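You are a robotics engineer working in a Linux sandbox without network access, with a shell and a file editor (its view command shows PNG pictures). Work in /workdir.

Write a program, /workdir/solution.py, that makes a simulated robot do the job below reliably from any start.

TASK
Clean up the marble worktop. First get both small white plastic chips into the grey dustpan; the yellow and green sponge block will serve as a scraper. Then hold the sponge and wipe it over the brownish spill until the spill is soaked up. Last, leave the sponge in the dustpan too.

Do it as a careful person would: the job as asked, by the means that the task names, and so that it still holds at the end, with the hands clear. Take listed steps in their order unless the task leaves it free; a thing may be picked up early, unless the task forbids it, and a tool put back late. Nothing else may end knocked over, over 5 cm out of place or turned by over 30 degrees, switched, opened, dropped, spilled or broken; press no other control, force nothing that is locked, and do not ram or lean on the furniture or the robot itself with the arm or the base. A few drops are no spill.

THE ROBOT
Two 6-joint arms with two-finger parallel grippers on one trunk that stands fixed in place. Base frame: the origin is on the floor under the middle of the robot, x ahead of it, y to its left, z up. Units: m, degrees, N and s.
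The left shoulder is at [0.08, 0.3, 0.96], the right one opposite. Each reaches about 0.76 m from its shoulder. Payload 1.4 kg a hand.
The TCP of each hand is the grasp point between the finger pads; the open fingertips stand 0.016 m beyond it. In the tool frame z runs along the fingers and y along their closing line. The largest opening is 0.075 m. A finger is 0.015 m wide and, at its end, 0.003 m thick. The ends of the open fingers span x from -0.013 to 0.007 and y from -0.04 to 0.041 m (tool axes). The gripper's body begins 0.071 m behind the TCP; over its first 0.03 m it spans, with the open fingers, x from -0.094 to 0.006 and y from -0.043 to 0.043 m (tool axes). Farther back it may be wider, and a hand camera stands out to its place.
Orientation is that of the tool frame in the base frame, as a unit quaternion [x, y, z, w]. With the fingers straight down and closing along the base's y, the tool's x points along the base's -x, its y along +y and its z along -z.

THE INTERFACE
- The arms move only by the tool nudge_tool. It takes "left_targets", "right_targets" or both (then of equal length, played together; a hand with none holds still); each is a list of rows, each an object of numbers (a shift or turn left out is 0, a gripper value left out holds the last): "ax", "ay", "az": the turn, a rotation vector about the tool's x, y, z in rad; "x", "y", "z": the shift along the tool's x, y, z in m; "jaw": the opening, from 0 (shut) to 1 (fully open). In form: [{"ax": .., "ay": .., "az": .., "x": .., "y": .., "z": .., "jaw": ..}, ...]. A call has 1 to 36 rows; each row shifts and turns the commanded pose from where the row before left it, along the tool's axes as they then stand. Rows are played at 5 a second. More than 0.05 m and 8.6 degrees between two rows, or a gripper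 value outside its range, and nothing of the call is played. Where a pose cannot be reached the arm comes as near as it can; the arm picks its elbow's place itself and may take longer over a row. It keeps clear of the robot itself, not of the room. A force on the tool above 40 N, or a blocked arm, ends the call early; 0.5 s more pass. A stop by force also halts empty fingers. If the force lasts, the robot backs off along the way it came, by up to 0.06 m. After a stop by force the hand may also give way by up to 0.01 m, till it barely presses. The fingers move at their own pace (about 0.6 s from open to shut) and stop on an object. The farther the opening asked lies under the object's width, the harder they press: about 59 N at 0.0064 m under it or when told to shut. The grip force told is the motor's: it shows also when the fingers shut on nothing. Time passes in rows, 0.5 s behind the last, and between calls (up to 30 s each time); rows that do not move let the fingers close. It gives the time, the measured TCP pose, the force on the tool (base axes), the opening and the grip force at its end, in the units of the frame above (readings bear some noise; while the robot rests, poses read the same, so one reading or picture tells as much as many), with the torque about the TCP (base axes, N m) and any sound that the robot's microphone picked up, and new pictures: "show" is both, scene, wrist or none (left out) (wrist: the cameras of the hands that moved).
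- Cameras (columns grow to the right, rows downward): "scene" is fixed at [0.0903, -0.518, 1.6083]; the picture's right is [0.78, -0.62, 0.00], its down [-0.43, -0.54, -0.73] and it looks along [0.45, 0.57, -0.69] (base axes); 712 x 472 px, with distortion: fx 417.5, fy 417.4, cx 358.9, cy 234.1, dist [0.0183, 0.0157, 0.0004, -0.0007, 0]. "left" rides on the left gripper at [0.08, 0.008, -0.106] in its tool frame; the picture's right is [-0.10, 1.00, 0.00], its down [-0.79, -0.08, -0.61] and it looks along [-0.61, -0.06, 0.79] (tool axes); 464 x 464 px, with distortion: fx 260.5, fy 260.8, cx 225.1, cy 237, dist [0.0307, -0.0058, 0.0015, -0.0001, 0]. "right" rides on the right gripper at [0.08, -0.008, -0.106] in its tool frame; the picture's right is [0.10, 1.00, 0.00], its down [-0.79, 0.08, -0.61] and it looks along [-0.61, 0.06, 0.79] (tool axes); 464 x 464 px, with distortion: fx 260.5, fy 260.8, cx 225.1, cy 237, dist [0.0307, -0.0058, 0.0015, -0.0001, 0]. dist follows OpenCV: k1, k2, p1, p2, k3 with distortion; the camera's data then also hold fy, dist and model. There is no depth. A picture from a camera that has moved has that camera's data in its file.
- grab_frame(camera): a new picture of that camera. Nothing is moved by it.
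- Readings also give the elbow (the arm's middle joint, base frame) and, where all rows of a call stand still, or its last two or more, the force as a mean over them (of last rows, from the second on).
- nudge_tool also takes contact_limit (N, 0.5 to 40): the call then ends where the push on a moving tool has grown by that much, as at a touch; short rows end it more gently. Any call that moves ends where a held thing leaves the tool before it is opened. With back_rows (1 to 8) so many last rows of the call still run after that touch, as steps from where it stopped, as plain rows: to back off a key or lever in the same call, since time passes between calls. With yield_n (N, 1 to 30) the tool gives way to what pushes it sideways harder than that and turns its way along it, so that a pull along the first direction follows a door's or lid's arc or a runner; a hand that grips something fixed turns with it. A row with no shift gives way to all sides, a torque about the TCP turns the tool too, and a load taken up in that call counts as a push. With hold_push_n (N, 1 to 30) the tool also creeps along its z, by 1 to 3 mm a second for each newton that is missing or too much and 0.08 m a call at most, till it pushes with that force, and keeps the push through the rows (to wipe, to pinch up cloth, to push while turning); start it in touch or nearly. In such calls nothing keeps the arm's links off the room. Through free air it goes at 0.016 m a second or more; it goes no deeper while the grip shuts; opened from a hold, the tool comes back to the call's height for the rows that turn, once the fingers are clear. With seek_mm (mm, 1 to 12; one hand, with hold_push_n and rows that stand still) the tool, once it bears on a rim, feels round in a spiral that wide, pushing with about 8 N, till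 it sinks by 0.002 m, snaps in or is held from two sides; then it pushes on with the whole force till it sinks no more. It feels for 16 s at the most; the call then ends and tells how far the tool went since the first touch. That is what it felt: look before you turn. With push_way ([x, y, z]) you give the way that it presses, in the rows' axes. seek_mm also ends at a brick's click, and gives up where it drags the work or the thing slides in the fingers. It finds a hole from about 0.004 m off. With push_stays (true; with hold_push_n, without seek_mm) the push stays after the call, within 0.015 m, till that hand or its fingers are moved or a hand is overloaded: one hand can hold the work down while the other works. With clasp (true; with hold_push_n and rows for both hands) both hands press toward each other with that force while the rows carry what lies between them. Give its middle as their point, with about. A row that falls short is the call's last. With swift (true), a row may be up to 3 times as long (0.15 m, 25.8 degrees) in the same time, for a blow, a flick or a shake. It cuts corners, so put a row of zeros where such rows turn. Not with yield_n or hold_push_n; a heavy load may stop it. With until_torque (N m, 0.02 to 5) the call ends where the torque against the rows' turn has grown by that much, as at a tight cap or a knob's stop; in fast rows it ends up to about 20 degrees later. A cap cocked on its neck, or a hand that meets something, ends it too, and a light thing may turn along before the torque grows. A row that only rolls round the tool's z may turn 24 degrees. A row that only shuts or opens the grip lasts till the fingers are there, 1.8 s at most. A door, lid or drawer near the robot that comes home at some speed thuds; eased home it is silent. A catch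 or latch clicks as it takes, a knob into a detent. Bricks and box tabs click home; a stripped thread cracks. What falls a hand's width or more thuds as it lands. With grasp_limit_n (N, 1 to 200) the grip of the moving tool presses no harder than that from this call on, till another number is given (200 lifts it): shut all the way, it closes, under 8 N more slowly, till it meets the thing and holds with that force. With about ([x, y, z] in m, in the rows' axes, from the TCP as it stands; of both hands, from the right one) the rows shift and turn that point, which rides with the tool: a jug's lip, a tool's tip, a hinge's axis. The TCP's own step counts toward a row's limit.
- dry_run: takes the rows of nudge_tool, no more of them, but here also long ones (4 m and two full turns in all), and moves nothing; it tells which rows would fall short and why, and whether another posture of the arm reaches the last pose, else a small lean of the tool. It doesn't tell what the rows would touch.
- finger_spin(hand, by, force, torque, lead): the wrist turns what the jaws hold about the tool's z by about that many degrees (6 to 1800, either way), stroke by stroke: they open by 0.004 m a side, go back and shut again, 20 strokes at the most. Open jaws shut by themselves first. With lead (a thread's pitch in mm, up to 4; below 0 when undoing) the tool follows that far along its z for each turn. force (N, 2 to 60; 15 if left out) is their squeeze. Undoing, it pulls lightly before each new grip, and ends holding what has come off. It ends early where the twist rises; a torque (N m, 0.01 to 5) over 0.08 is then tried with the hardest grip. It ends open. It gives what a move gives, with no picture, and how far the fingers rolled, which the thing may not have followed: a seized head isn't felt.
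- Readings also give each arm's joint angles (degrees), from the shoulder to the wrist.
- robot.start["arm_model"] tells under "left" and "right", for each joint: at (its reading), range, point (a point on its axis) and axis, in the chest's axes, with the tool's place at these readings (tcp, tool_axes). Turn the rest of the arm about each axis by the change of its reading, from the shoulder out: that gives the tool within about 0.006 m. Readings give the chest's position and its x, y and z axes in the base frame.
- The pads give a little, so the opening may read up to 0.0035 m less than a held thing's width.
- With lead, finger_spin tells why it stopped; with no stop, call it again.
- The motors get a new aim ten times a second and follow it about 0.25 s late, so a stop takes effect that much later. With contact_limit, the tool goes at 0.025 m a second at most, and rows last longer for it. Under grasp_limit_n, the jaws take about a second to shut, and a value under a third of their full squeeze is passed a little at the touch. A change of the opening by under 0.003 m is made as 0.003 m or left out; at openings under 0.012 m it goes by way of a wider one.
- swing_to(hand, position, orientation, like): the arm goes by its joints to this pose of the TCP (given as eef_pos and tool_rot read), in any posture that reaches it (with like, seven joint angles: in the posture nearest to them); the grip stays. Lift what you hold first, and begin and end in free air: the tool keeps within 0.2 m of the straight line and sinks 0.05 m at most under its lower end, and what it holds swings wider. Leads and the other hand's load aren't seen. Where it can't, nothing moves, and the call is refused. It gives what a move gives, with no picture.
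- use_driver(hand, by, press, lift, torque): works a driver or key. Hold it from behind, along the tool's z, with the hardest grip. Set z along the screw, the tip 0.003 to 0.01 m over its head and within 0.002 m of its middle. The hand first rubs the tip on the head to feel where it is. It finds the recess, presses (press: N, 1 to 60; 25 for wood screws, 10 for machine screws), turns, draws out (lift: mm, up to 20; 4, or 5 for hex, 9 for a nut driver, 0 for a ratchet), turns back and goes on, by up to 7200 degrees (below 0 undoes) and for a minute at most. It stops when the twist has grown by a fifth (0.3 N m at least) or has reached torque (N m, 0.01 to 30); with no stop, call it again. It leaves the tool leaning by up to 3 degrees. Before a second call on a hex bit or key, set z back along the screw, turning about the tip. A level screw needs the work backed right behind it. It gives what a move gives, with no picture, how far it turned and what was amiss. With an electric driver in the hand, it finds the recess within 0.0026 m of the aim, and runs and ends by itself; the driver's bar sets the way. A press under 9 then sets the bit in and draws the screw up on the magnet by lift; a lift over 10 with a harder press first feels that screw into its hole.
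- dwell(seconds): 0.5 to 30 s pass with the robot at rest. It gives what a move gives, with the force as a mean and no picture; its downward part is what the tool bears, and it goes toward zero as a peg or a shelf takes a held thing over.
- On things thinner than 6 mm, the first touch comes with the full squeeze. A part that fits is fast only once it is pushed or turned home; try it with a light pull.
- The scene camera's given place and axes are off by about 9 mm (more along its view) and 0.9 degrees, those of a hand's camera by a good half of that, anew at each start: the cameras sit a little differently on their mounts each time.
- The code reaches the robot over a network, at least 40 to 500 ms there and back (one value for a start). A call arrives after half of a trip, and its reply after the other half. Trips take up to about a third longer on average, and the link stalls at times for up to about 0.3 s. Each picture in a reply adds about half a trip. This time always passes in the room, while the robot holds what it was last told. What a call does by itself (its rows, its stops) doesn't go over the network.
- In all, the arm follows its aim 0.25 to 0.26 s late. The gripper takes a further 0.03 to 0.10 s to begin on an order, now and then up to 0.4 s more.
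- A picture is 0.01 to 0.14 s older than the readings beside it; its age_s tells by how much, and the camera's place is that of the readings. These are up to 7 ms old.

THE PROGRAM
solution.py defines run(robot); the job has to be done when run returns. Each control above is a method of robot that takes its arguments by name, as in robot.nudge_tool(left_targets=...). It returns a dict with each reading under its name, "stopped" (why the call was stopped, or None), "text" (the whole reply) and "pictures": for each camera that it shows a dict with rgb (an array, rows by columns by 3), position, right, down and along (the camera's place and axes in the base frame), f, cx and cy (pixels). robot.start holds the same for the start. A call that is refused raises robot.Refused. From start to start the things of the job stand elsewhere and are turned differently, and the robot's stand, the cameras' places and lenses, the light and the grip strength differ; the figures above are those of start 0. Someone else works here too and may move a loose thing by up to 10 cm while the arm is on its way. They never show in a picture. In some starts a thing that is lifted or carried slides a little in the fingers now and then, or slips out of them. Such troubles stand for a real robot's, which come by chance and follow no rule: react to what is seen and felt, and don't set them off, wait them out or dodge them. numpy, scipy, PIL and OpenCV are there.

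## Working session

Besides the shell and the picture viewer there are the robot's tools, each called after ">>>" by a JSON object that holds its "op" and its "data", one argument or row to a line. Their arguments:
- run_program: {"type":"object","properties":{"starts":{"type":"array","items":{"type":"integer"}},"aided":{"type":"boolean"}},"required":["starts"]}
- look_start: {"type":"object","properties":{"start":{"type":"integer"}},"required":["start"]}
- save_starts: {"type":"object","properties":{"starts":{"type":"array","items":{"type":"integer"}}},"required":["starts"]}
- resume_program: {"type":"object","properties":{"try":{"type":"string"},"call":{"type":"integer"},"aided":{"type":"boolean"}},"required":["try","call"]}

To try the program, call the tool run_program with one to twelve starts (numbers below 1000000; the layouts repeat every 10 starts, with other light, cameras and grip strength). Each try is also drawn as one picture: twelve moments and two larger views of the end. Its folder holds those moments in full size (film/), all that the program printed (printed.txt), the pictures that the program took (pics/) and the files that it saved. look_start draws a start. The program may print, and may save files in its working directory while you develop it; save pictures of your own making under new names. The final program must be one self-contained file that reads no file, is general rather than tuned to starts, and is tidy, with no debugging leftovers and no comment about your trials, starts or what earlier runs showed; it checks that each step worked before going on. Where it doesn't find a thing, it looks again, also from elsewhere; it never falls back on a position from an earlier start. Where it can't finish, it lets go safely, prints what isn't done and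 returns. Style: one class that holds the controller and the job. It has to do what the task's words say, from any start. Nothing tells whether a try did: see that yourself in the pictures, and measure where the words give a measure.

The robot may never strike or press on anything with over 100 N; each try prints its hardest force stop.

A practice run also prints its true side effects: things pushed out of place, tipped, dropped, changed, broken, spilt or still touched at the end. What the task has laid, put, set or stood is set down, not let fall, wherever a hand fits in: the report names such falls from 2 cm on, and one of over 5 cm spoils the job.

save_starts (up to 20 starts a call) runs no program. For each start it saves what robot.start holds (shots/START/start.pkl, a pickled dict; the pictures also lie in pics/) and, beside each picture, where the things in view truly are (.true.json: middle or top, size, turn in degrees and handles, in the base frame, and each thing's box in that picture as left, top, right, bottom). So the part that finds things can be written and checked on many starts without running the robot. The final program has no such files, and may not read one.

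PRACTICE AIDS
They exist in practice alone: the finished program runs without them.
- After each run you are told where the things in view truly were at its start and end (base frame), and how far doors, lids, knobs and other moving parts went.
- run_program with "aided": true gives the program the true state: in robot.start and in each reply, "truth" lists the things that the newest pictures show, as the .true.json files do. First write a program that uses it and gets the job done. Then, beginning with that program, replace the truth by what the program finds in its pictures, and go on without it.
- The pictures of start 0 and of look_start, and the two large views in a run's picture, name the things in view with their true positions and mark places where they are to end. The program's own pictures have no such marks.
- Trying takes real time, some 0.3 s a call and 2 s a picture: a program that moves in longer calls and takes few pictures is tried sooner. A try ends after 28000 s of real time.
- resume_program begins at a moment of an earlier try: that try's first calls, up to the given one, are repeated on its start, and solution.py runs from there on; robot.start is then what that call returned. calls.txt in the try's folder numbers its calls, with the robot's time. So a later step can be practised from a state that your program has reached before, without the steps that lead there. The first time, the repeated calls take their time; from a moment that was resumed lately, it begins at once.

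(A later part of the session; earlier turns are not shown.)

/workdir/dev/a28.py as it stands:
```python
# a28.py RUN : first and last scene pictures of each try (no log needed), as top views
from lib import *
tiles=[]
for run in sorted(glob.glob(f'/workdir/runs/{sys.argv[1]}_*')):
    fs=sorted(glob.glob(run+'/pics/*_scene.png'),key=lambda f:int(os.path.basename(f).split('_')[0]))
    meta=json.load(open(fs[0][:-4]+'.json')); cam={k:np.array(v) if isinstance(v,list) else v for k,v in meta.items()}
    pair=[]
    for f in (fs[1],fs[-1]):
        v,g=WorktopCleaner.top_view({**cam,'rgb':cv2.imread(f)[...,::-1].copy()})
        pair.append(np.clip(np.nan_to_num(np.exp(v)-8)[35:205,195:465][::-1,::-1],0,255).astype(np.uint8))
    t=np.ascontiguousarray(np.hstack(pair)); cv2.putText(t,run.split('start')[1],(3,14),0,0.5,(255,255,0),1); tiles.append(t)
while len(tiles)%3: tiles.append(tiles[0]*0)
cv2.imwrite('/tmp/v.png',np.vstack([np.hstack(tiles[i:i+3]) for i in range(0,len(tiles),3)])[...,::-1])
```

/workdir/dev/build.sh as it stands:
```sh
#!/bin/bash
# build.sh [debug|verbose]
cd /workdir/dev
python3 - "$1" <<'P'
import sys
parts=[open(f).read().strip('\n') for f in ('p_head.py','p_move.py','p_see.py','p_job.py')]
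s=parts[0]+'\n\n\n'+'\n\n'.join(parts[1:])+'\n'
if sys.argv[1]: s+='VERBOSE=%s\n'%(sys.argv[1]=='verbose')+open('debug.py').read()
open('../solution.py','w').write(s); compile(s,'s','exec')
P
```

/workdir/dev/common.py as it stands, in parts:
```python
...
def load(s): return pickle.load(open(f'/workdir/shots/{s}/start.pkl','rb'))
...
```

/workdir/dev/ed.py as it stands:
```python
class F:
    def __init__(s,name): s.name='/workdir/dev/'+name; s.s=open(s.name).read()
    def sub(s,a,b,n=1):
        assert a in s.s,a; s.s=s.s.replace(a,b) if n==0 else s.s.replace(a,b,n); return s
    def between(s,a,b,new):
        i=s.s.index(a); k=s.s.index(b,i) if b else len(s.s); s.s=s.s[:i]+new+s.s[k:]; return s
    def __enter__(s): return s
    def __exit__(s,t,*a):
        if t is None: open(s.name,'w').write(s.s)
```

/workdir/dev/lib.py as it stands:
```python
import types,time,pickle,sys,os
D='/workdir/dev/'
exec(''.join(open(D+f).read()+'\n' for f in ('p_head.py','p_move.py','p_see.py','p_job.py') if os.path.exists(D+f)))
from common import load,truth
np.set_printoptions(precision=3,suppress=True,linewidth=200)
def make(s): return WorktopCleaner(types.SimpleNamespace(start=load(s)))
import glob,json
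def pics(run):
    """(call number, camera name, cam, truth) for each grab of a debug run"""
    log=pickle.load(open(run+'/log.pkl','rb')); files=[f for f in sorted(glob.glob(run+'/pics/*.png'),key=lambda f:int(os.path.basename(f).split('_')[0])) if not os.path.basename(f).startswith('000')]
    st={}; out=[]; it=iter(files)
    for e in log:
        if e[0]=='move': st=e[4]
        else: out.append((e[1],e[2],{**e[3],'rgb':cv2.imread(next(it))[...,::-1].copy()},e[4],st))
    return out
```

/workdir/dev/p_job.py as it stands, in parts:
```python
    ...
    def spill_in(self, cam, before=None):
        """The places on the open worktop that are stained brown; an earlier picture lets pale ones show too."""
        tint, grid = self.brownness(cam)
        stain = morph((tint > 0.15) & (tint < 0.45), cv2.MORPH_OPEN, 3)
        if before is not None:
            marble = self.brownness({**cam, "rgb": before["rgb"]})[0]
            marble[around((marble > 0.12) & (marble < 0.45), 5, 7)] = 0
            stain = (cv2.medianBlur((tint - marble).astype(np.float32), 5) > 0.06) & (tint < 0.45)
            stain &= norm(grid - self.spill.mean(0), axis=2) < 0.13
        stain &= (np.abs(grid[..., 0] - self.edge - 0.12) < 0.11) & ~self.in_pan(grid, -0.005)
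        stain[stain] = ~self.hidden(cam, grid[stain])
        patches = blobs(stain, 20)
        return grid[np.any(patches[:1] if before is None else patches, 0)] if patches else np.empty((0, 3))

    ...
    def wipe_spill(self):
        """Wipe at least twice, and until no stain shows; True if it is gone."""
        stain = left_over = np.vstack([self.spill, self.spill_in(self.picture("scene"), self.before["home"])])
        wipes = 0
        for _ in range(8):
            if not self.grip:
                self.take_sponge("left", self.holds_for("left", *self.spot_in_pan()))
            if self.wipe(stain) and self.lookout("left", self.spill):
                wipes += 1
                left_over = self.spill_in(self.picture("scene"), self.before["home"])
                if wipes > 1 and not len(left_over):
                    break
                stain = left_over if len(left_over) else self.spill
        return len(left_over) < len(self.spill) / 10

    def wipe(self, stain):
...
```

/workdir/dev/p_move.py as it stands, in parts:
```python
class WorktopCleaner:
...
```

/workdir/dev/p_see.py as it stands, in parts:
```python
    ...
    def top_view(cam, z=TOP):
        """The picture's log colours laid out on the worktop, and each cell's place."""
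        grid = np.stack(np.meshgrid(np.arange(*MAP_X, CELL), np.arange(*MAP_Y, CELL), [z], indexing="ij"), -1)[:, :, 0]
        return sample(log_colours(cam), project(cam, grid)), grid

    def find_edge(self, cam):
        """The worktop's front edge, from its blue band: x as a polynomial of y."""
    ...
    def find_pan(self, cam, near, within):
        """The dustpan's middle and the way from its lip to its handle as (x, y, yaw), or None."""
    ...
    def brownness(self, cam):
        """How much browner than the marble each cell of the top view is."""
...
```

View /tmp/v.png

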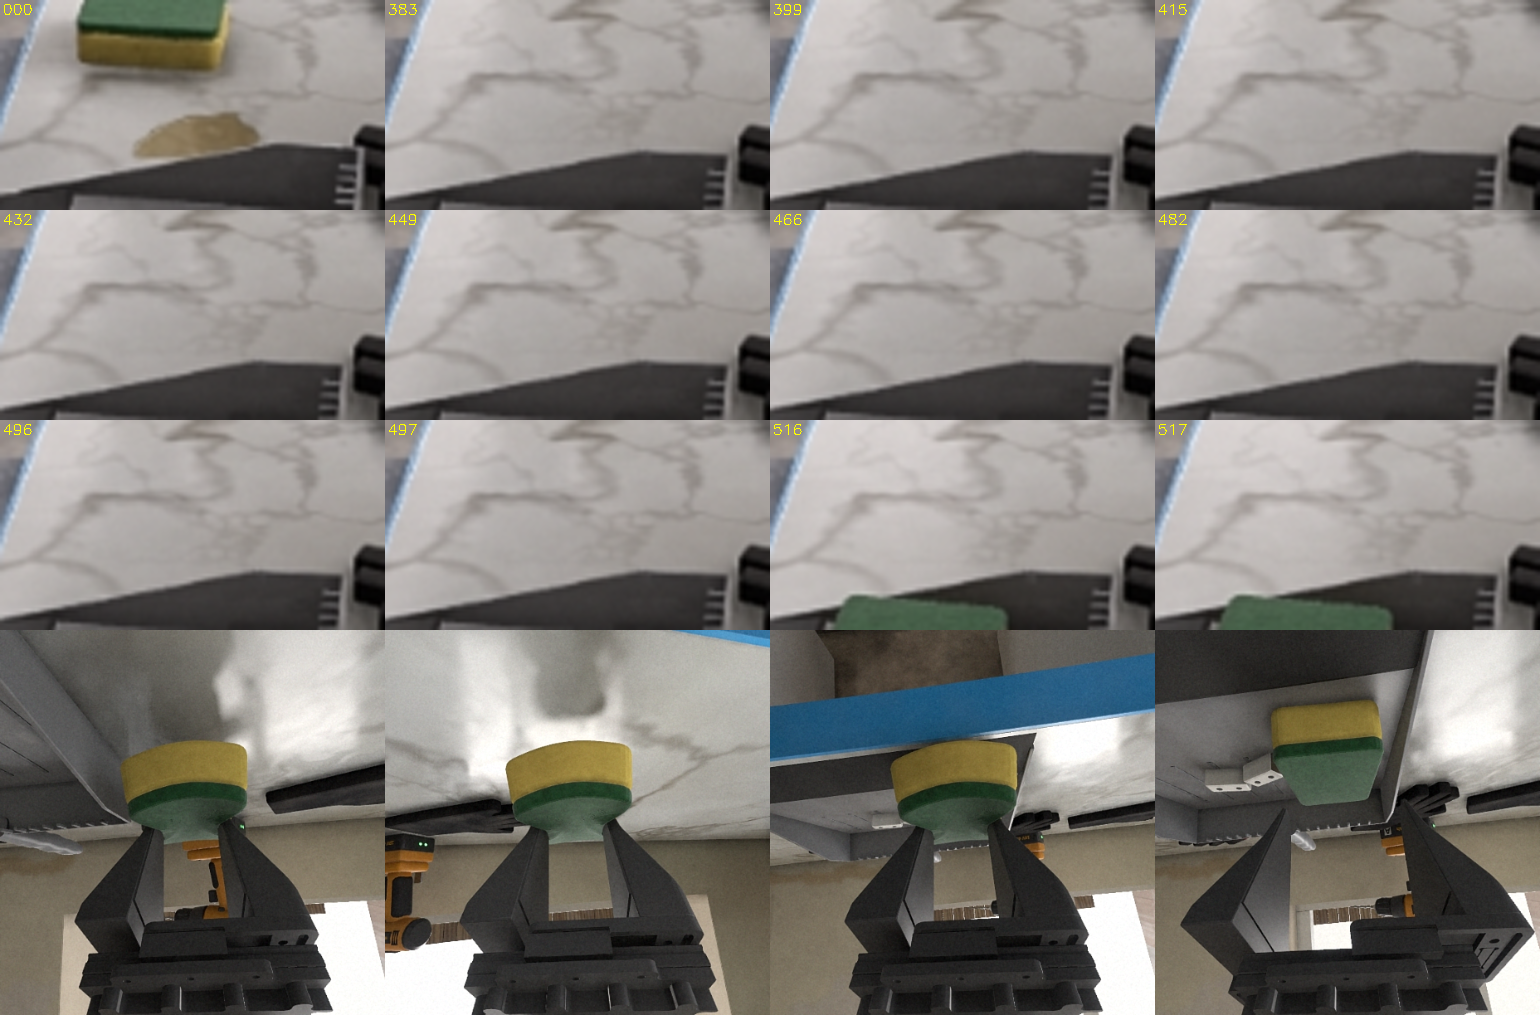

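```bash
cd /workdir/dev && grep -n "def brownness" -A14 p_see.py; cat > t61.py <<'E'
import sys,glob,json,cv2,numpy as np
sys.path.insert(0,'/workdir'); import solution as S
d='/workdir/runs/061_start419/pics/'
fs=sorted(glob.glob(d+'*_scene.png'))
j=json.load(open(fs[0][:-4]+'.json'))
def cam(f): return {**{k:np.array(v) if isinstance(v,list) else v for k,v in j.items()},'rgb':cv2.imread(f)[...,::-1].copy()}
w=S.WorktopCleaner.__new__(S.WorktopCleaner); w.edge=0.442; w.pan=np.array([0.562,-0.065,0]); w.hidden=lambda c,p,**k:np.zeros(len(p),bool)
print([f.split('/')[-1][:3] for f in fs][:10])
b=cam(fs[5]); w.spill=w.spill_in(b); print(len(w.spill),w.spill.mean(0))
for f in fs[-11:-3]:
    s=w.spill_in(cam(f),b); print(len(s), s.min(0) if len(s) else '', s.max(0) if len(s) else '')
t0,g=w.brownness(b); t1,_=w.brownness(cam(fs[-5]))
im=np.hstack([np.clip(np.nan_to_num(t)*500+128,0,255).astype(np.uint8) for t in (t0,t1,t1-t0)])
print(im.shape); cv2.imwrite('/tmp/v.png',im)
E
python3 t61.py
```

```text
216:    def brownness(self, cam):
217-        """How much browner than the marble each cell of the top view is."""
218-        view, grid = self.top_view(cam)
219-        r, g, b = np.moveaxis(cv2.GaussianBlur(view, (0, 0), 0.8), -1, 0)
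220-        tint = (r + g) / 2 - b
221-        strip = (np.abs(grid[..., 0] - 0.6) < 0.07) & np.isfinite(tint)
222-        tint = np.nan_to_num(tint - np.median(tint[strip]))
223-        return np.where((r - g > -0.04) & (r - g < 0.3), tint, 0), grid
224-
['000', '009', '050', '065', '066', '067', '068', '069', '070', '097']
725 [0.54146759 0.16251034 0.92      ]
0  
0  
34 [0.642 0.124 0.92 ] [0.648 0.144 0.92 ]
43 [0.642 0.122 0.92 ] [0.65  0.142 0.92 ]
41 [0.642 0.122 0.92 ] [0.652 0.14  0.92 ]
24 [0.642 0.132 0.92 ] [0.648 0.144 0.92 ]
28 [0.642 0.124 0.92 ] [0.648 0.138 0.92 ]
32 [0.642 0.122 0.92 ] [0.65 0.14 0.92]
(280, 1890)
```

```bash
cd /workdir/dev && grep -n "def find_clutter" -A12 p_see.py; cat >> t61.py <<'E'
v=[w.top_view(c)[0] for c in (b,cam(fs[-5]))]
ims=[np.nan_to_num(np.exp(x)-8).clip(0,255).astype(np.uint8)[...,::-1].copy() for x in v]
s=w.spill_in(cam(fs[-5]),b)
for p in s:
    i,k=np.unravel_index(np.argmin(np.linalg.norm(g-p,axis=2)),g.shape[:2]); ims[1][i,k]=(0,0,255)
i,k=np.unravel_index(np.argmin(np.linalg.norm(g-[0.6,0.14,0.92],axis=2)),g.shape[:2])
cv2.imwrite('/tmp/v.png',np.hstack([cv2.resize(x[i-70:i+70,k-70:k+70],None,fx=4,fy=4,interpolation=0) for x in ims]))
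E
python3 t61.py >/dev/null
```

```text
23:    def find_clutter(self, cam, edge):
24-        """Places at the back of the worktop that are too dark or too colourful for marble."""
25-        view, grid = (cells[::3, ::3] for cells in self.top_view(cam))
26-        shade = view.mean(2) - np.nanmedian(view)
27-        return grid[((np.ptp(view, axis=2) > 0.5) | (shade < -0.9)) & (np.abs(grid[..., 0] - edge - 0.27) < 0.07)
28-                    & (np.abs(grid[..., 1] + 0.25) < 0.27)]
29-
30-    @staticmethod
31-    def fingertip_shift(wide, narrow, pose):
32-        """A hand camera's offset in tool axes, from pictures with wide and narrow jaws, or None."""
33-        position, rotation = pose
34-        colours = log_colours(wide)
35-        darker, grey = (log_colours(narrow) - colours).max(2) > 0.25, colours.mean(2)
```

View /tmp/v.png

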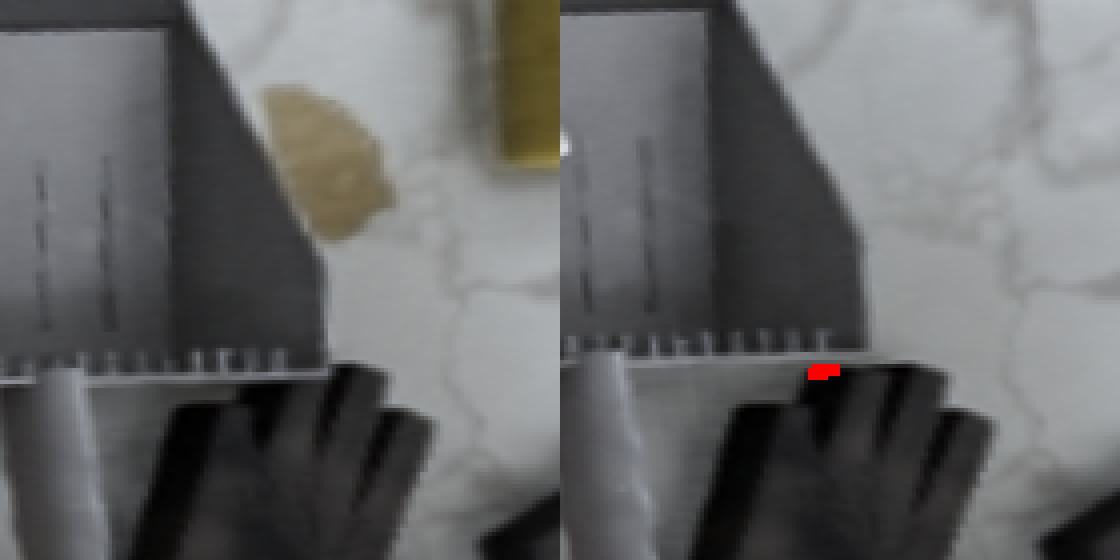

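```bash
cd /workdir/dev && cp /workdir/solution.py /tmp/old_sol.py && cat > /tmp/e.py <<'E'
import sys; sys.path.insert(0,'/workdir/dev')
from ed import F
with F('p_see.py') as f:
    f.sub('''        """How much browner than the marble each cell of the top view is."""
''','''        """How much browner than the marble each cell of the top view is, unless it is nearly black."""
''')
    f.sub('''        return np.where((r - g > -0.04) & (r - g < 0.3), tint, 0), grid
''','''        return np.where((r - g > -0.04) & (r - g < 0.3) & (r > np.nanmedian(r) - 0.9), tint, 0), grid
''')
with F('p_job.py') as f:
    f.sub('''> 0.06) & (tint < 0.45)
''','''> 0.06) & (tint > 0.02) & (tint < 0.45)
''')
E
python3 /tmp/e.py && ./build.sh && python3 t61.py | tail -10 | head -9 && cat > t62.py <<'E'
import sys,glob,json,cv2,numpy as np
sys.path[:0]=['/workdir','/tmp']; import solution as S, old_sol as O
rows=[]
for d in sorted(glob.glob('/workdir/runs/0[3-6]*')):
    fs=sorted(glob.glob(d+'/pics/*_scene.png'))
    if len(fs)<12 or not fs[0].endswith('000_scene.png'): continue
    n=int(d.split('start')[1])%10
    j=json.load(open(fs[0][:-4]+'.json'))
    def cam(f): return {**{k:np.array(v) if isinstance(v,list) else v for k,v in j.items()},'rgb':cv2.imread(f)[...,::-1].copy()}
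    r=[]
    for M in (O,S):
        w=M.WorktopCleaner.__new__(M.WorktopCleaner); w.edge=0.492 if n==1 else 0.442
        w.pan=np.array([w.edge+0.125,0.04 if n in (0,8) else -0.06 if n in (1,9) else -0.01,0]); w.hidden=lambda c,p,**k:np.zeros(len(p),bool)
        b=cam(fs[1]); w.spill=w.spill_in(b); r.append(len(w.spill))
        r.append(len(w.spill_in(cam(fs[-1]),b)) if len(w.spill) else -1)
    rows.append(r)
    if r[0]!=r[2] or r[1]!=r[3]: print(d.split('/')[-1],r)
rows=np.array(rows); print(len(rows),'first view differs',(rows[:,0]!=rows[:,2]).sum(),'leftover old/new',(rows[:,1]>0).sum(),(rows[:,3]>0).sum())
E
python3 t62.py | tail -25
```

```text
725 [0.54146759 0.16251034 0.92      ]
0  
0  
0  
0  
0  
0  
0  
0  
051_start202 [700, 189, 700, 187]
052_start311 [746, 278, 746, 197]
052_start321 [714, 308, 714, 242]
053_start21 [787, 81, 787, 54]
054_start1 [737, 33, 737, 0]
054_start21 [787, 761, 787, 686]
054_start41 [764, 382, 764, 212]
054_start51 [787, 374, 787, 337]
054_start71 [774, 84, 774, 44]
054_start9 [737, 361, 737, 290]
055_start1 [737, 63, 737, 62]
055_start101 [745, 189, 745, 96]
055_start111 [730, 37, 730, 29]
055_start121 [742, 76, 742, 29]
055_start131 [743, 31, 743, 23]
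055_start41 [764, 445, 764, 207]
055_start51 [787, 62, 787, 45]
055_start91 [776, 182, 776, 176]
060_start1 [738, 55, 738, 54]
060_start11 [731, 52, 731, 51]
060_start41 [764, 434, 764, 199]
060_start9 [737, 146, 737, 142]
061_start411 [792, 138, 792, 136]
061_start419 [728, 239, 728, 0]
173 first view differs 0 leftover old/new 53 47
```

```bash
cd /workdir && python3 -m py_compile solution.py && awk 'length>120' solution.py | wc -l; cp solution.py dev/final_062.py; python3 - <<'E'
import ast,re
s=open('/workdir/solution.py').read(); t=ast.parse(s)
names=[n.name for n in ast.walk(t) if isinstance(n,ast.FunctionDef)]+[x.id for n in t.body if isinstance(n,ast.Assign) for g in n.targets for x in ast.walk(g) if isinstance(x,ast.Name)]
print('unused:',[n for n in names if len(re.findall(r'\b'+n+r'\b',s))<2], 'classes:',[n.name for n in t.body if isinstance(n,ast.ClassDef)])
print([l.strip() for l in s.split('\n') if 'print(' in l])
print([l.strip() for l in s.split('\n') if re.search(r'(#|""").*\b(trial|tried|run \d|start \d|earlier run|debug)',l)])
E
```

```text
0
unused: ['__init__'] classes: ['WorktopCleaner']
['print(f"Stopped: {trouble}.")', 'print(f"Not done: {\'; \'.join(self.undone.values())}.")']
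[]
```

>>> {"op": "run_program", "data": {
  "starts": [520,521,522,523,524,525,526,527,528,529,531,539]
}}

```text
start 520: the program ran to its end; ended at 611 s after 357 calls; force stops 0; side effects: none; picture: runs/062_start520/film.png
truly, at the start (base frame, m): corner block middle [0.648, -0.13, 0.928], turned 149.0 degrees; dustpan middle [0.628, 0.04, 0.952], turned -180.0 degrees; corner block middle [0.648, -0.298, 0.928], turned 171.0 degrees; sponge middle [0.528, 0.438, 0.936]; top near drawer runner middle [0.705, -0.356, 0.818], slid to 0.0 (shut 0.0, open 0.4)
truly, at the end (base frame, m): corner block middle [0.578, 0.022, 0.932], turned 107.0 degrees; dustpan middle [0.626, 0.028, 0.952], turned 180.0 degrees; corner block middle [0.574, 0.061, 0.932], turned 108.0 degrees; sponge middle [0.536, -0.028, 0.942]
truly, parts that move: top near drawer runner slides from 0 (shut) to 400 (open) mm: 0 at the start, 0 to 0 on the way, 0 at the end; worktop drill trigger slides from 0 (shut) to 7 (open) mm: -0 at the start, -0 to -0 on the way, -0 at the end; worktop drill direction switch slides from -4 (shut) to 4 (open) mm: 4 at the start, 4 to 4 on the way, 4 at the end

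start 521: the program ran to its end; ended at 613 s after 367 calls; force stops 0; side effects: none; picture: runs/062_start521/film.png
truly, at the start (base frame, m): corner block middle [0.636, -0.285, 0.928], turned 59.0 degrees; dustpan middle [0.678, -0.06, 0.952], turned -180.0 degrees; corner block middle [0.546, -0.377, 0.928], turned 39.0 degrees; sponge middle [0.571, 0.269, 0.936]; work glove middle [0.796, 0.323, 0.929]; work glove middle [0.83, -0.23, 0.929]
truly, at the end (base frame, m): corner block middle [0.604, -0.071, 0.932], turned -70.0 degrees; dustpan middle [0.666, -0.062, 0.952], turned 177.0 degrees; corner block middle [0.623, -0.075, 0.932], turned -71.0 degrees; sponge middle [0.587, 0.023, 0.941]
truly, parts that move: worktop drill direction switch slides from -4 (shut) to 4 (open) mm: 4 at the start, 4 to 4 on the way, 4 at the end; worktop drill trigger slides from 0 (shut) to 7 (open) mm: -0 at the start, -0 to -0 on the way, -0 at the end

start 522: the program ran to its end; ended at 638 s after 356 calls; force stops 0; side effects: none; picture: runs/062_start522/film.png
truly, at the start (base frame, m): corner block middle [0.584, -0.17, 0.928], turned 69.0 degrees; dustpan middle [0.628, -0.01, 0.952], turned -180.0 degrees; corner block middle [0.619, -0.295, 0.928], turned -41.0 degrees; sponge middle [0.587, 0.327, 0.936]; work glove middle [0.746, 0.373, 0.929]
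truly, at the end (base frame, m): corner block middle [0.603, -0.033, 0.932], turned -73.0 degrees; dustpan middle [0.634, -0.027, 0.952], turned -179.0 degrees; corner block middle [0.577, 0.044, 0.932], turned 28.0 degrees; sponge middle [0.547, -0.081, 0.942]
truly, parts that move: worktop drill direction switch slides from -4 (shut) to 4 (open) mm: 4 at the start, 4 to 4 on the way, 4 at the end; worktop drill trigger slides from 0 (shut) to 7 (open) mm: -0 at the start, -0 to -0 on the way, -0 at the end

start 523: the program ran to its end; ended at 736 s after 442 calls; force stops 0; side effects: none; picture: runs/062_start523/film.png
truly, at the start (base frame, m): corner block middle [0.553, -0.315, 0.928], turned 73.0 degrees; dustpan middle [0.628, -0.01, 0.952], turned -180.0 degrees; corner block middle [0.624, -0.283, 0.928], turned 111.0 degrees; sponge middle [0.502, 0.409, 0.936]; work glove middle [0.746, 0.373, 0.929]
truly, at the end (base frame, m): corner block middle [0.575, -0.012, 0.932], turned 96.0 degrees; dustpan middle [0.625, -0.029, 0.952], turned -179.0 degrees; corner block middle [0.56, -0.03, 0.932], turned 93.0 degrees; sponge middle [0.533, -0.089, 0.942]
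truly, parts that move: worktop drill trigger slides from 0 (shut) to 7 (open) mm: -0 at the start, -0 to -0 on the way, -0 at the end; worktop drill direction switch slides from -4 (shut) to 4 (open) mm: 4 at the start, 4 to 4 on the way, 4 at the end

start 524: the program ran to its end; ended at 534 s after 357 calls; force stops 0; side effects: none; picture: runs/062_start524/film.png
truly, at the start (base frame, m): corner block middle [0.48, -0.227, 0.928], turned -73.0 degrees; dustpan middle [0.628, -0.01, 0.952], turned -180.0 degrees; corner block middle [0.595, -0.157, 0.928], turned 168.0 degrees; sponge middle [0.565, 0.408, 0.936]; work glove middle [0.746, 0.373, 0.929]
truly, at the end (base frame, m): corner block middle [0.564, 0.021, 0.932], turned -95.0 degrees; dustpan middle [0.618, -0.018, 0.952], turned 180.0 degrees; corner block middle [0.555, 0.055, 0.932], turned 153.0 degrees; sponge middle [0.546, -0.038, 0.94]
truly, parts that move: worktop drill direction switch slides from -4 (shut) to 4 (open) mm: 4 at the start, 4 to 4 on the way, 4 at the end; worktop drill trigger slides from 0 (shut) to 7 (open) mm: -0 at the start, -0 to -0 on the way, -0 at the end; top near drawer runner slides from 0 (shut) to 400 (open) mm: 0 at the start, 0 to 0 on the way, 0 at the end

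start 525: the program ran to its end; ended at 588 s after 349 calls; force stops 0; side effects: none; picture: runs/062_start525/film.png
truly, at the start (base frame, m): corner block middle [0.661, -0.21, 0.928], turned -22.0 degrees; dustpan middle [0.628, -0.01, 0.952], turned -180.0 degrees; corner block middle [0.644, -0.325, 0.928], turned -76.0 degrees; sponge middle [0.496, 0.407, 0.936]
truly, at the end (base frame, m): corner block middle [0.563, 0.006, 0.932], turned -78.0 degrees; dustpan middle [0.63, -0.017, 0.952], turned -179.0 degrees; corner block middle [0.584, -0.011, 0.932], turned -82.0 degrees; sponge middle [0.538, -0.064, 0.942]
truly, parts that move: worktop drill trigger slides from 0 (shut) to 7 (open) mm: -0 at the start, -0 to -0 on the way, -0 at the end; worktop drill direction switch slides from -4 (shut) to 4 (open) mm: 4 at the start, 4 to 4 on the way, 4 at the end

start 526: the program ran to its end; ended at 530 s after 363 calls; force stops 0; side effects: none; picture: runs/062_start526/film.png
truly, at the start (base frame, m): corner block middle [0.658, -0.285, 0.928], turned -128.0 degrees; dustpan middle [0.628, -0.01, 0.952], turned -180.0 degrees; corner block middle [0.463, -0.243, 0.928], turned -43.0 degrees; sponge middle [0.576, 0.402, 0.936]; work glove middle [0.746, 0.373, 0.929]
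truly, at the end (base frame, m): corner block middle [0.589, -0.003, 0.932], turned 102.0 degrees; dustpan middle [0.625, -0.009, 0.952], turned 178.0 degrees; corner block middle [0.572, 0.001, 0.932], turned -78.0 degrees; sponge middle [0.536, -0.042, 0.942]
truly, parts that move: worktop drill trigger slides from 0 (shut) to 7 (open) mm: -0 at the start, -0 to -0 on the way, -0 at the end; worktop drill direction switch slides from -4 (shut) to 4 (open) mm: 4 at the start, 4 to 4 on the way, 4 at the end; top near drawer runner slides from 0 (shut) to 400 (open) mm: 0 at the start, 0 to 0 on the way, 0 at the end

start 527: the program ran to its end; ended at 590 s after 364 calls; force stops 0; side effects: none; picture: runs/062_start527/film.png
truly, at the start (base frame, m): corner block middle [0.47, -0.252, 0.928], turned -84.0 degrees; dustpan middle [0.628, -0.01, 0.952], turned -180.0 degrees; corner block middle [0.532, -0.324, 0.928], turned -94.0 degrees; sponge middle [0.561, 0.324, 0.936]; work glove middle [0.746, 0.373, 0.929]
truly, at the end (base frame, m): corner block middle [0.573, -0.065, 0.932], turned -68.0 degrees; dustpan middle [0.629, -0.022, 0.952], turned -179.0 degrees; corner block middle [0.575, -0.028, 0.932], turned -82.0 degrees; sponge middle [0.57, 0.03, 0.94]
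truly, parts that move: worktop drill direction switch slides from -4 (shut) to 4 (open) mm: 4 at the start, 4 to 4 on the way, 4 at the end; worktop drill trigger slides from 0 (shut) to 7 (open) mm: -0 at the start, -0 to -0 on the way, -0 at the end; top near drawer runner slides from 0 (shut) to 400 (open) mm: 0 at the start, 0 to 0 on the way, 0 at the end

start 528: the program ran to its end; ended at 600 s after 348 calls; force stops 0; side effects: none; picture: runs/062_start528/film.png
truly, at the start (base frame, m): corner block middle [0.52, -0.132, 0.928], turned 75.0 degrees; dustpan middle [0.628, 0.04, 0.952], turned -180.0 degrees; corner block middle [0.544, -0.175, 0.928], turned 11.0 degrees; sponge middle [0.496, 0.41, 0.936]; top near drawer runner middle [0.705, -0.356, 0.818], slid to 0.0 (shut 0.0, open 0.4)
truly, at the end (base frame, m): corner block middle [0.575, 0.027, 0.932], turned 117.0 degrees; dustpan middle [0.625, 0.028, 0.952], turned 179.0 degrees; corner block middle [0.579, 0.054, 0.932], turned -56.0 degrees; sponge middle [0.538, -0.035, 0.941]
truly, parts that move: top near drawer runner slides from 0 (shut) to 400 (open) mm: 0 at the start, 0 to 0 on the way, 0 at the end; worktop drill trigger slides from 0 (shut) to 7 (open) mm: -0 at the start, -0 to -0 on the way, -0 at the end; worktop drill direction switch slides from -4 (shut) to 4 (open) mm: 4 at the start, 4 to 4 on the way, 4 at the end

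start 529: the program ran to its end; ended at 578 s after 338 calls; force stops 0; side effects: none; picture: runs/062_start529/film.png
truly, at the start (base frame, m): corner block middle [0.597, -0.217, 0.928], turned -141.0 degrees; dustpan middle [0.628, -0.06, 0.952], turned -180.0 degrees; corner block middle [0.63, -0.27, 0.928], turned -66.0 degrees; sponge middle [0.526, 0.254, 0.936]; work glove middle [0.746, 0.323, 0.929]
truly, at the end (base frame, m): corner block middle [0.572, -0.083, 0.932], turned 110.0 degrees; dustpan middle [0.628, -0.07, 0.952], turned 179.0 degrees; corner block middle [0.591, -0.052, 0.932], turned -153.0 degrees; sponge middle [0.556, -0.006, 0.94]
truly, parts that move: worktop drill direction switch slides from -4 (shut) to 4 (open) mm: 4 at the start, 4 to 4 on the way, 4 at the end; worktop drill trigger slides from 0 (shut) to 7 (open) mm: -0 at the start, -0 to -0 on the way, -0 at the end

start 531: the program ran to its end; ended at 600 s after 366 calls; force stops 0; side effects: none; picture: runs/062_start531/film.png
truly, at the start (base frame, m): corner block middle [0.636, -0.285, 0.928], turned 59.0 degrees; dustpan middle [0.678, -0.06, 0.952], turned -180.0 degrees; corner block middle [0.546, -0.377, 0.928], turned 39.0 degrees; sponge middle [0.571, 0.269, 0.936]; work glove middle [0.796, 0.323, 0.929]; work glove middle [0.83, -0.23, 0.929]
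truly, at the end (base frame, m): corner block middle [0.594, -0.093, 0.932], turned -75.0 degrees; dustpan middle [0.67, -0.062, 0.952], turned 179.0 degrees; corner block middle [0.607, -0.078, 0.932], turned -76.0 degrees; sponge middle [0.591, 0.011, 0.94]
truly, parts that move: worktop drill direction switch slides from -4 (shut) to 4 (open) mm: 4 at the start, 4 to 4 on the way, 4 at the end; worktop drill trigger slides from 0 (shut) to 7 (open) mm: -0 at the start, -0 to -0 on the way, -0 at the end; top near drawer runner slides from 0 (shut) to 400 (open) mm: 0 at the start, 0 to 0 on the way, 0 at the end

start 539: the program ran to its end; ended at 602 s after 332 calls; force stops 0; side effects: none; picture: runs/062_start539/film.png
truly, at the start (base frame, m): corner block middle [0.597, -0.217, 0.928], turned -141.0 degrees; dustpan middle [0.628, -0.06, 0.952], turned -180.0 degrees; corner block middle [0.63, -0.27, 0.928], turned -66.0 degrees; sponge middle [0.526, 0.254, 0.936]; work glove middle [0.746, 0.323, 0.929]
truly, at the end (base frame, m): corner block middle [0.566, -0.092, 0.932], turned 101.0 degrees; dustpan middle [0.627, -0.069, 0.952], turned 178.0 degrees; corner block middle [0.521, -0.072, 0.932], turned -1.0 degrees; sponge middle [0.55, -0.008, 0.94]
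truly, parts that move: worktop drill direction switch slides from -4 (shut) to 4 (open) mm: 4 at the start, 4 to 4 on the way, 4 at the end; worktop drill trigger slides from 0 (shut) to 7 (open) mm: -0 at the start, -0 to -0 on the way, -0 at the end
```

```bash
cd /workdir/dev && python3 a28.py 062 >/dev/null 2>&1; cat /workdir/runs/062_*/printed.txt | head; python3 - <<'E'
import glob,cv2,numpy as np
fs=sorted(glob.glob('/workdir/runs/062_start523/pics/*_scene.png'))[1:]
print(len(fs))
out=[]
for f in fs[:48]:
    im=cv2.imread(f); c=cv2.resize(im[120:440,200:600],(200,160)); cv2.putText(c,f.split('/')[-1][:3],(2,14),0,0.5,(0,255,255)); out.append(c)
out+=[out[0]*0]*(-len(out)%8)
cv2.imwrite('/tmp/w.png',np.vstack([np.hstack(out[i:i+8]) for i in range(0,len(out),8)]))
E
```

```text
44
```

View /tmp/v.png

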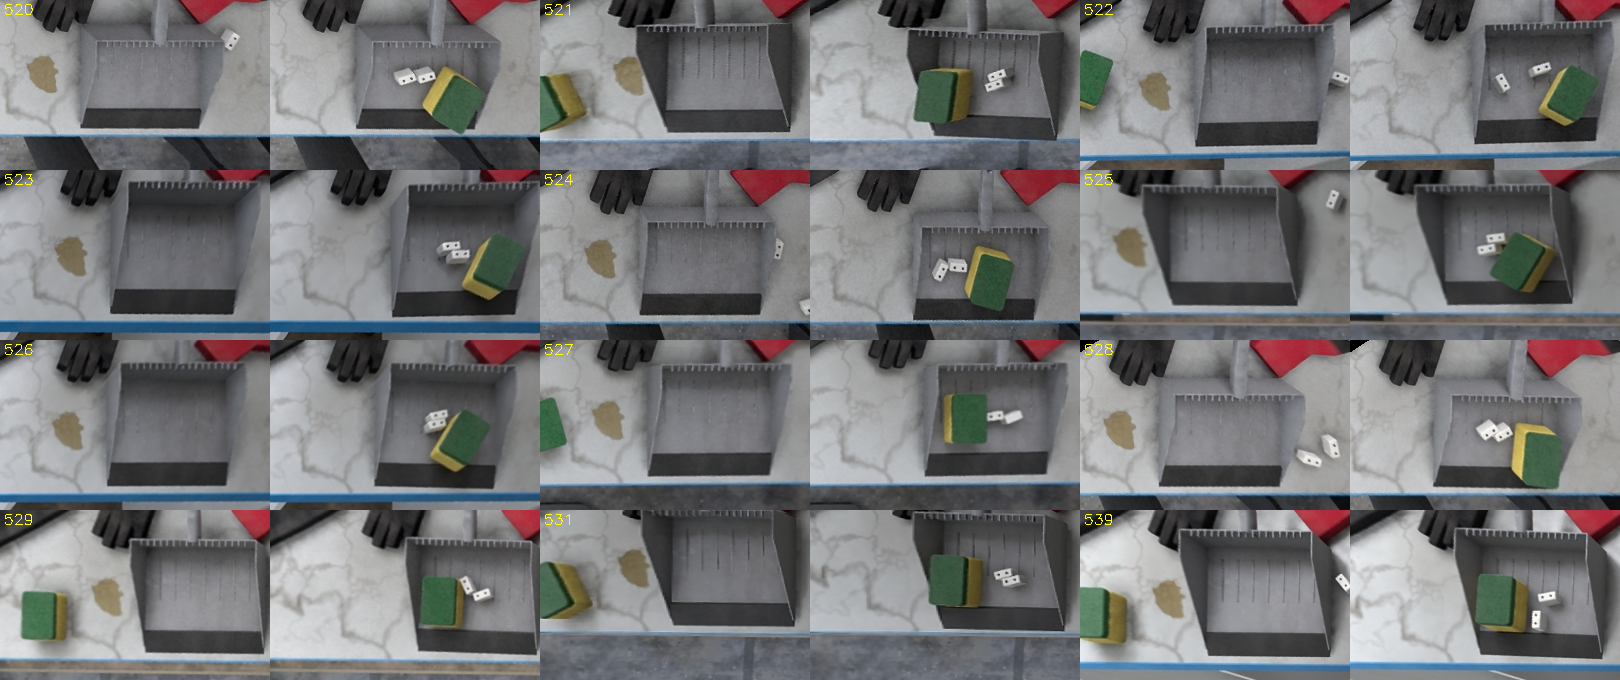

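View /tmp/w.png

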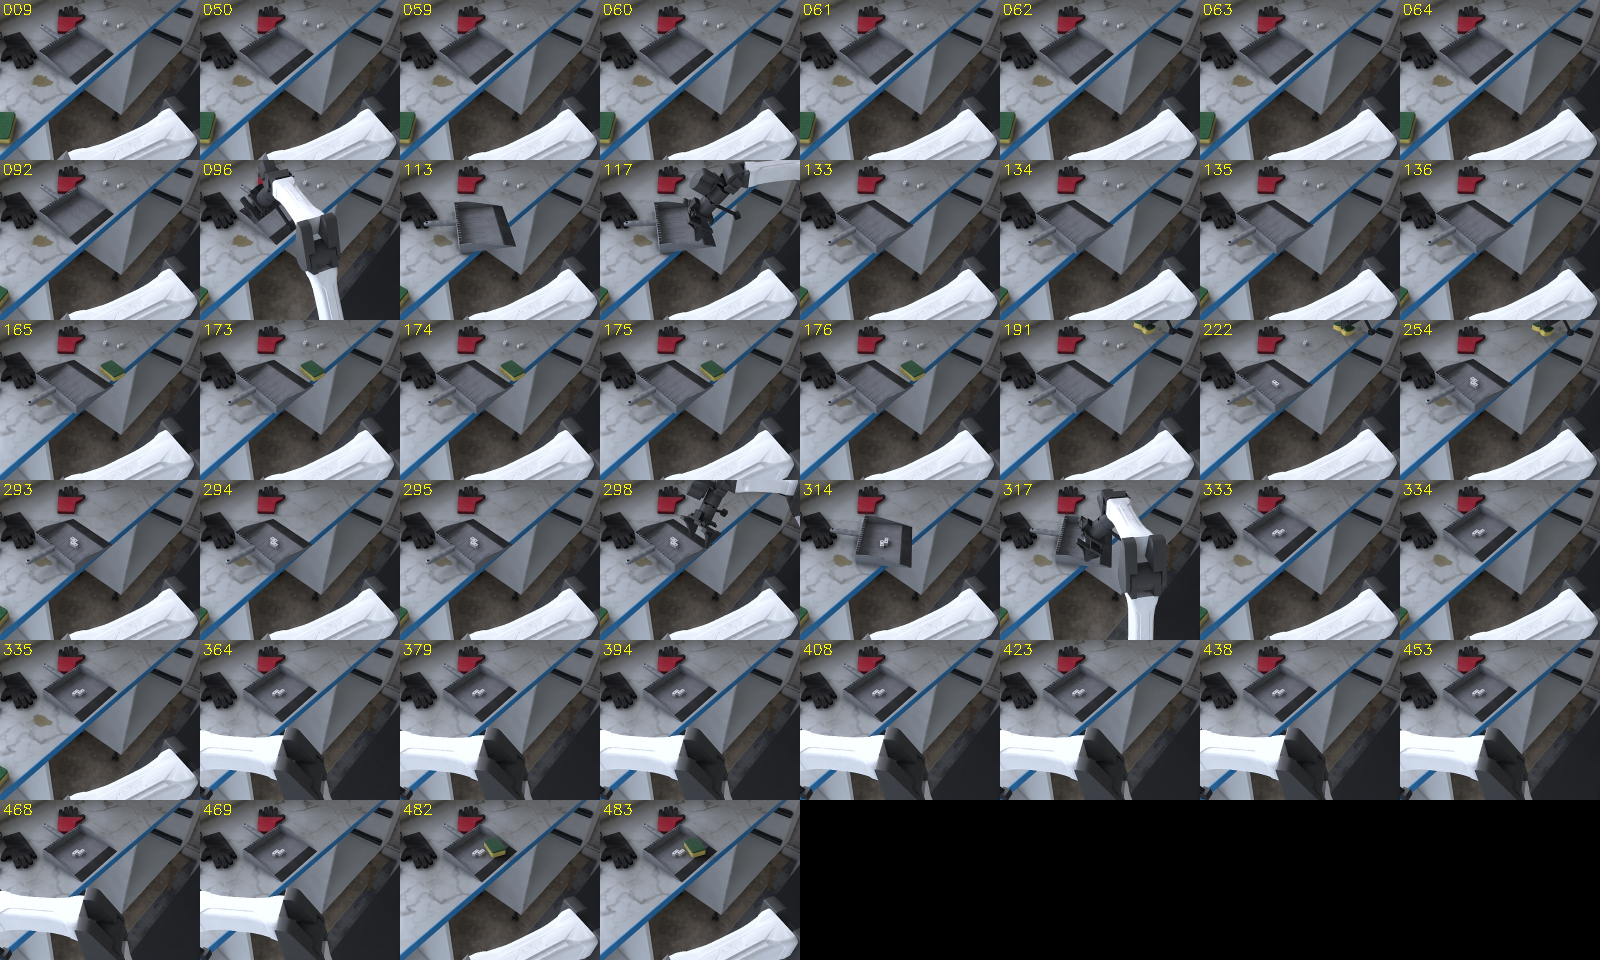

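```bash
cd /workdir/dev && cat > t63.py <<'E'
import sys,glob,json,cv2,numpy as np
sys.path.insert(0,'/workdir'); import solution as S
d='/workdir/runs/062_start523/pics/'
fs=sorted(glob.glob(d+'*_scene.png'))
j=json.load(open(fs[0][:-4]+'.json'))
def cam(f): return {**{k:np.array(v) if isinstance(v,list) else v for k,v in j.items()},'rgb':cv2.imread(f)[...,::-1].copy()}
w=S.WorktopCleaner.__new__(S.WorktopCleaner); w.edge=0.442; w.hidden=lambda c,p,**k:np.zeros(len(p),bool)
b=cam(d+'063_scene.png'); c=cam(d+'423_scene.png')
w.edge=float(np.polyval(w.find_edge(b),0.05)); w.pan=w.find_pan(c,np.array([0.567,-0.02,0]),0.13); print(w.edge,w.pan)
w.spill=w.spill_in(b); print(len(w.spill),w.spill.mean(0))
for f in fs[-11:-3]:
    s=w.spill_in(cam(f),b); print(len(s), s.min(0) if len(s) else '', s.max(0) if len(s) else '')
g=w.brownness(b)[1]
ims=[np.nan_to_num(np.exp(w.top_view(x)[0])-8).clip(0,255).astype(np.uint8)[...,::-1].copy() for x in (b,c,c)]
for p in w.spill_in(c,b):
    i,k=np.unravel_index(np.argmin(np.linalg.norm(g-p,axis=2)),g.shape[:2]); ims[2][i,k]=(0,0,255)
i,k=np.unravel_index(np.argmin(np.linalg.norm(g-w.spill.mean(0),axis=2)),g.shape[:2])
cv2.imwrite('/tmp/v.png',np.hstack([cv2.resize(x[i-70:i+70,k-70:k+70],None,fx=3,fy=3,interpolation=0) for x in ims]))
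E
python3 t63.py
```

```text
0.4492500000000001 [ 0.56622018 -0.03744673  0.25      ]
803 [0.57728767 0.18510087 0.92      ]
1458 [0.46 0.19 0.92] [0.624 0.314 0.92 ]
1437 [0.46  0.194 0.92 ] [0.624 0.314 0.92 ]
1519 [0.46 0.19 0.92] [0.628 0.314 0.92 ]
1534 [0.46 0.19 0.92] [0.628 0.314 0.92 ]
1471 [0.46  0.194 0.92 ] [0.628 0.314 0.92 ]
1553 [0.46 0.19 0.92] [0.632 0.314 0.92 ]
1458 [0.46  0.194 0.92 ] [0.626 0.314 0.92 ]
1392 [0.46  0.194 0.92 ] [0.624 0.314 0.92 ]
```

View /tmp/v.png

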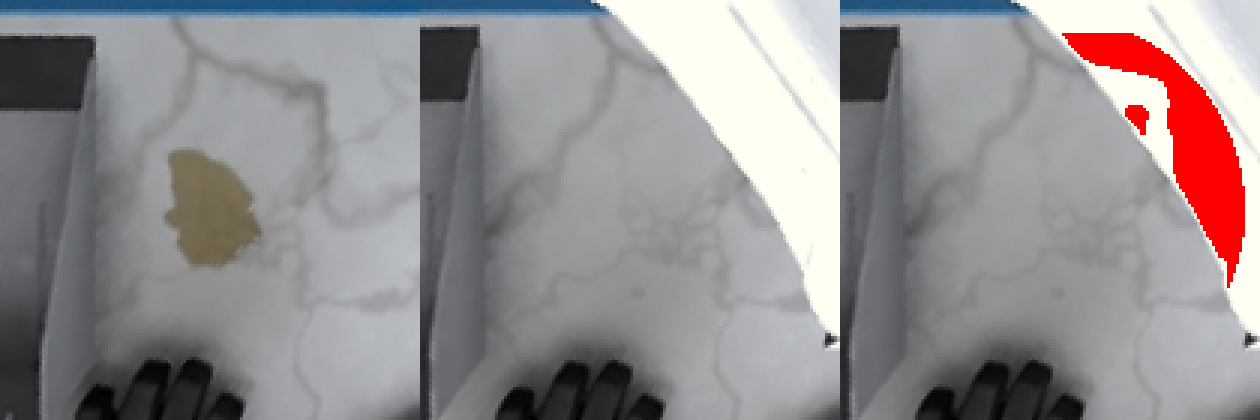

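```bash
cd /workdir/dev && cat > /tmp/e.py <<'E'
import sys; sys.path.insert(0,'/workdir/dev')
from ed import F
with F('p_job.py') as f:
    f.sub('''        """Wipe at least twice, and until no stain shows; True if it is gone."""
''','''        """Wipe until no stain shows, and at least twice; True if it is gone. A speck that stays is no stain."""
''')
    f.sub('''        wipes = 0
''','''        wipes, speck = 0, len(self.spill) / 10
''')
    f.sub('''                if wipes > 1 and not len(left_over):
''','''                if (wipes > 1 and not len(left_over)) or (wipes > 3 and len(left_over) < speck):
''')
    f.sub('''        return len(left_over) < len(self.spill) / 10
''','''        return len(left_over) < speck
''')
E
python3 /tmp/e.py && ./build.sh && cd .. && python3 -m py_compile solution.py && awk 'length>120' solution.py | wc -l; cp solution.py dev/final_063.py; diff dev/final_062.py solution.py
```

```text
0
1315c1315
<         """Wipe at least twice, and until no stain shows; True if it is gone."""
---
>         """Wipe until no stain shows, and at least twice; True if it is gone. A speck that stays is no stain."""
1317c1317
<         wipes = 0
---
>         wipes, speck = 0, len(self.spill) / 10
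1324c1324
<                 if wipes > 1 and not len(left_over):
---
>                 if (wipes > 1 and not len(left_over)) or (wipes > 3 and len(left_over) < speck):
1327c1327
<         return len(left_over) < len(self.spill) / 10
---
>         return len(left_over) < speck
```

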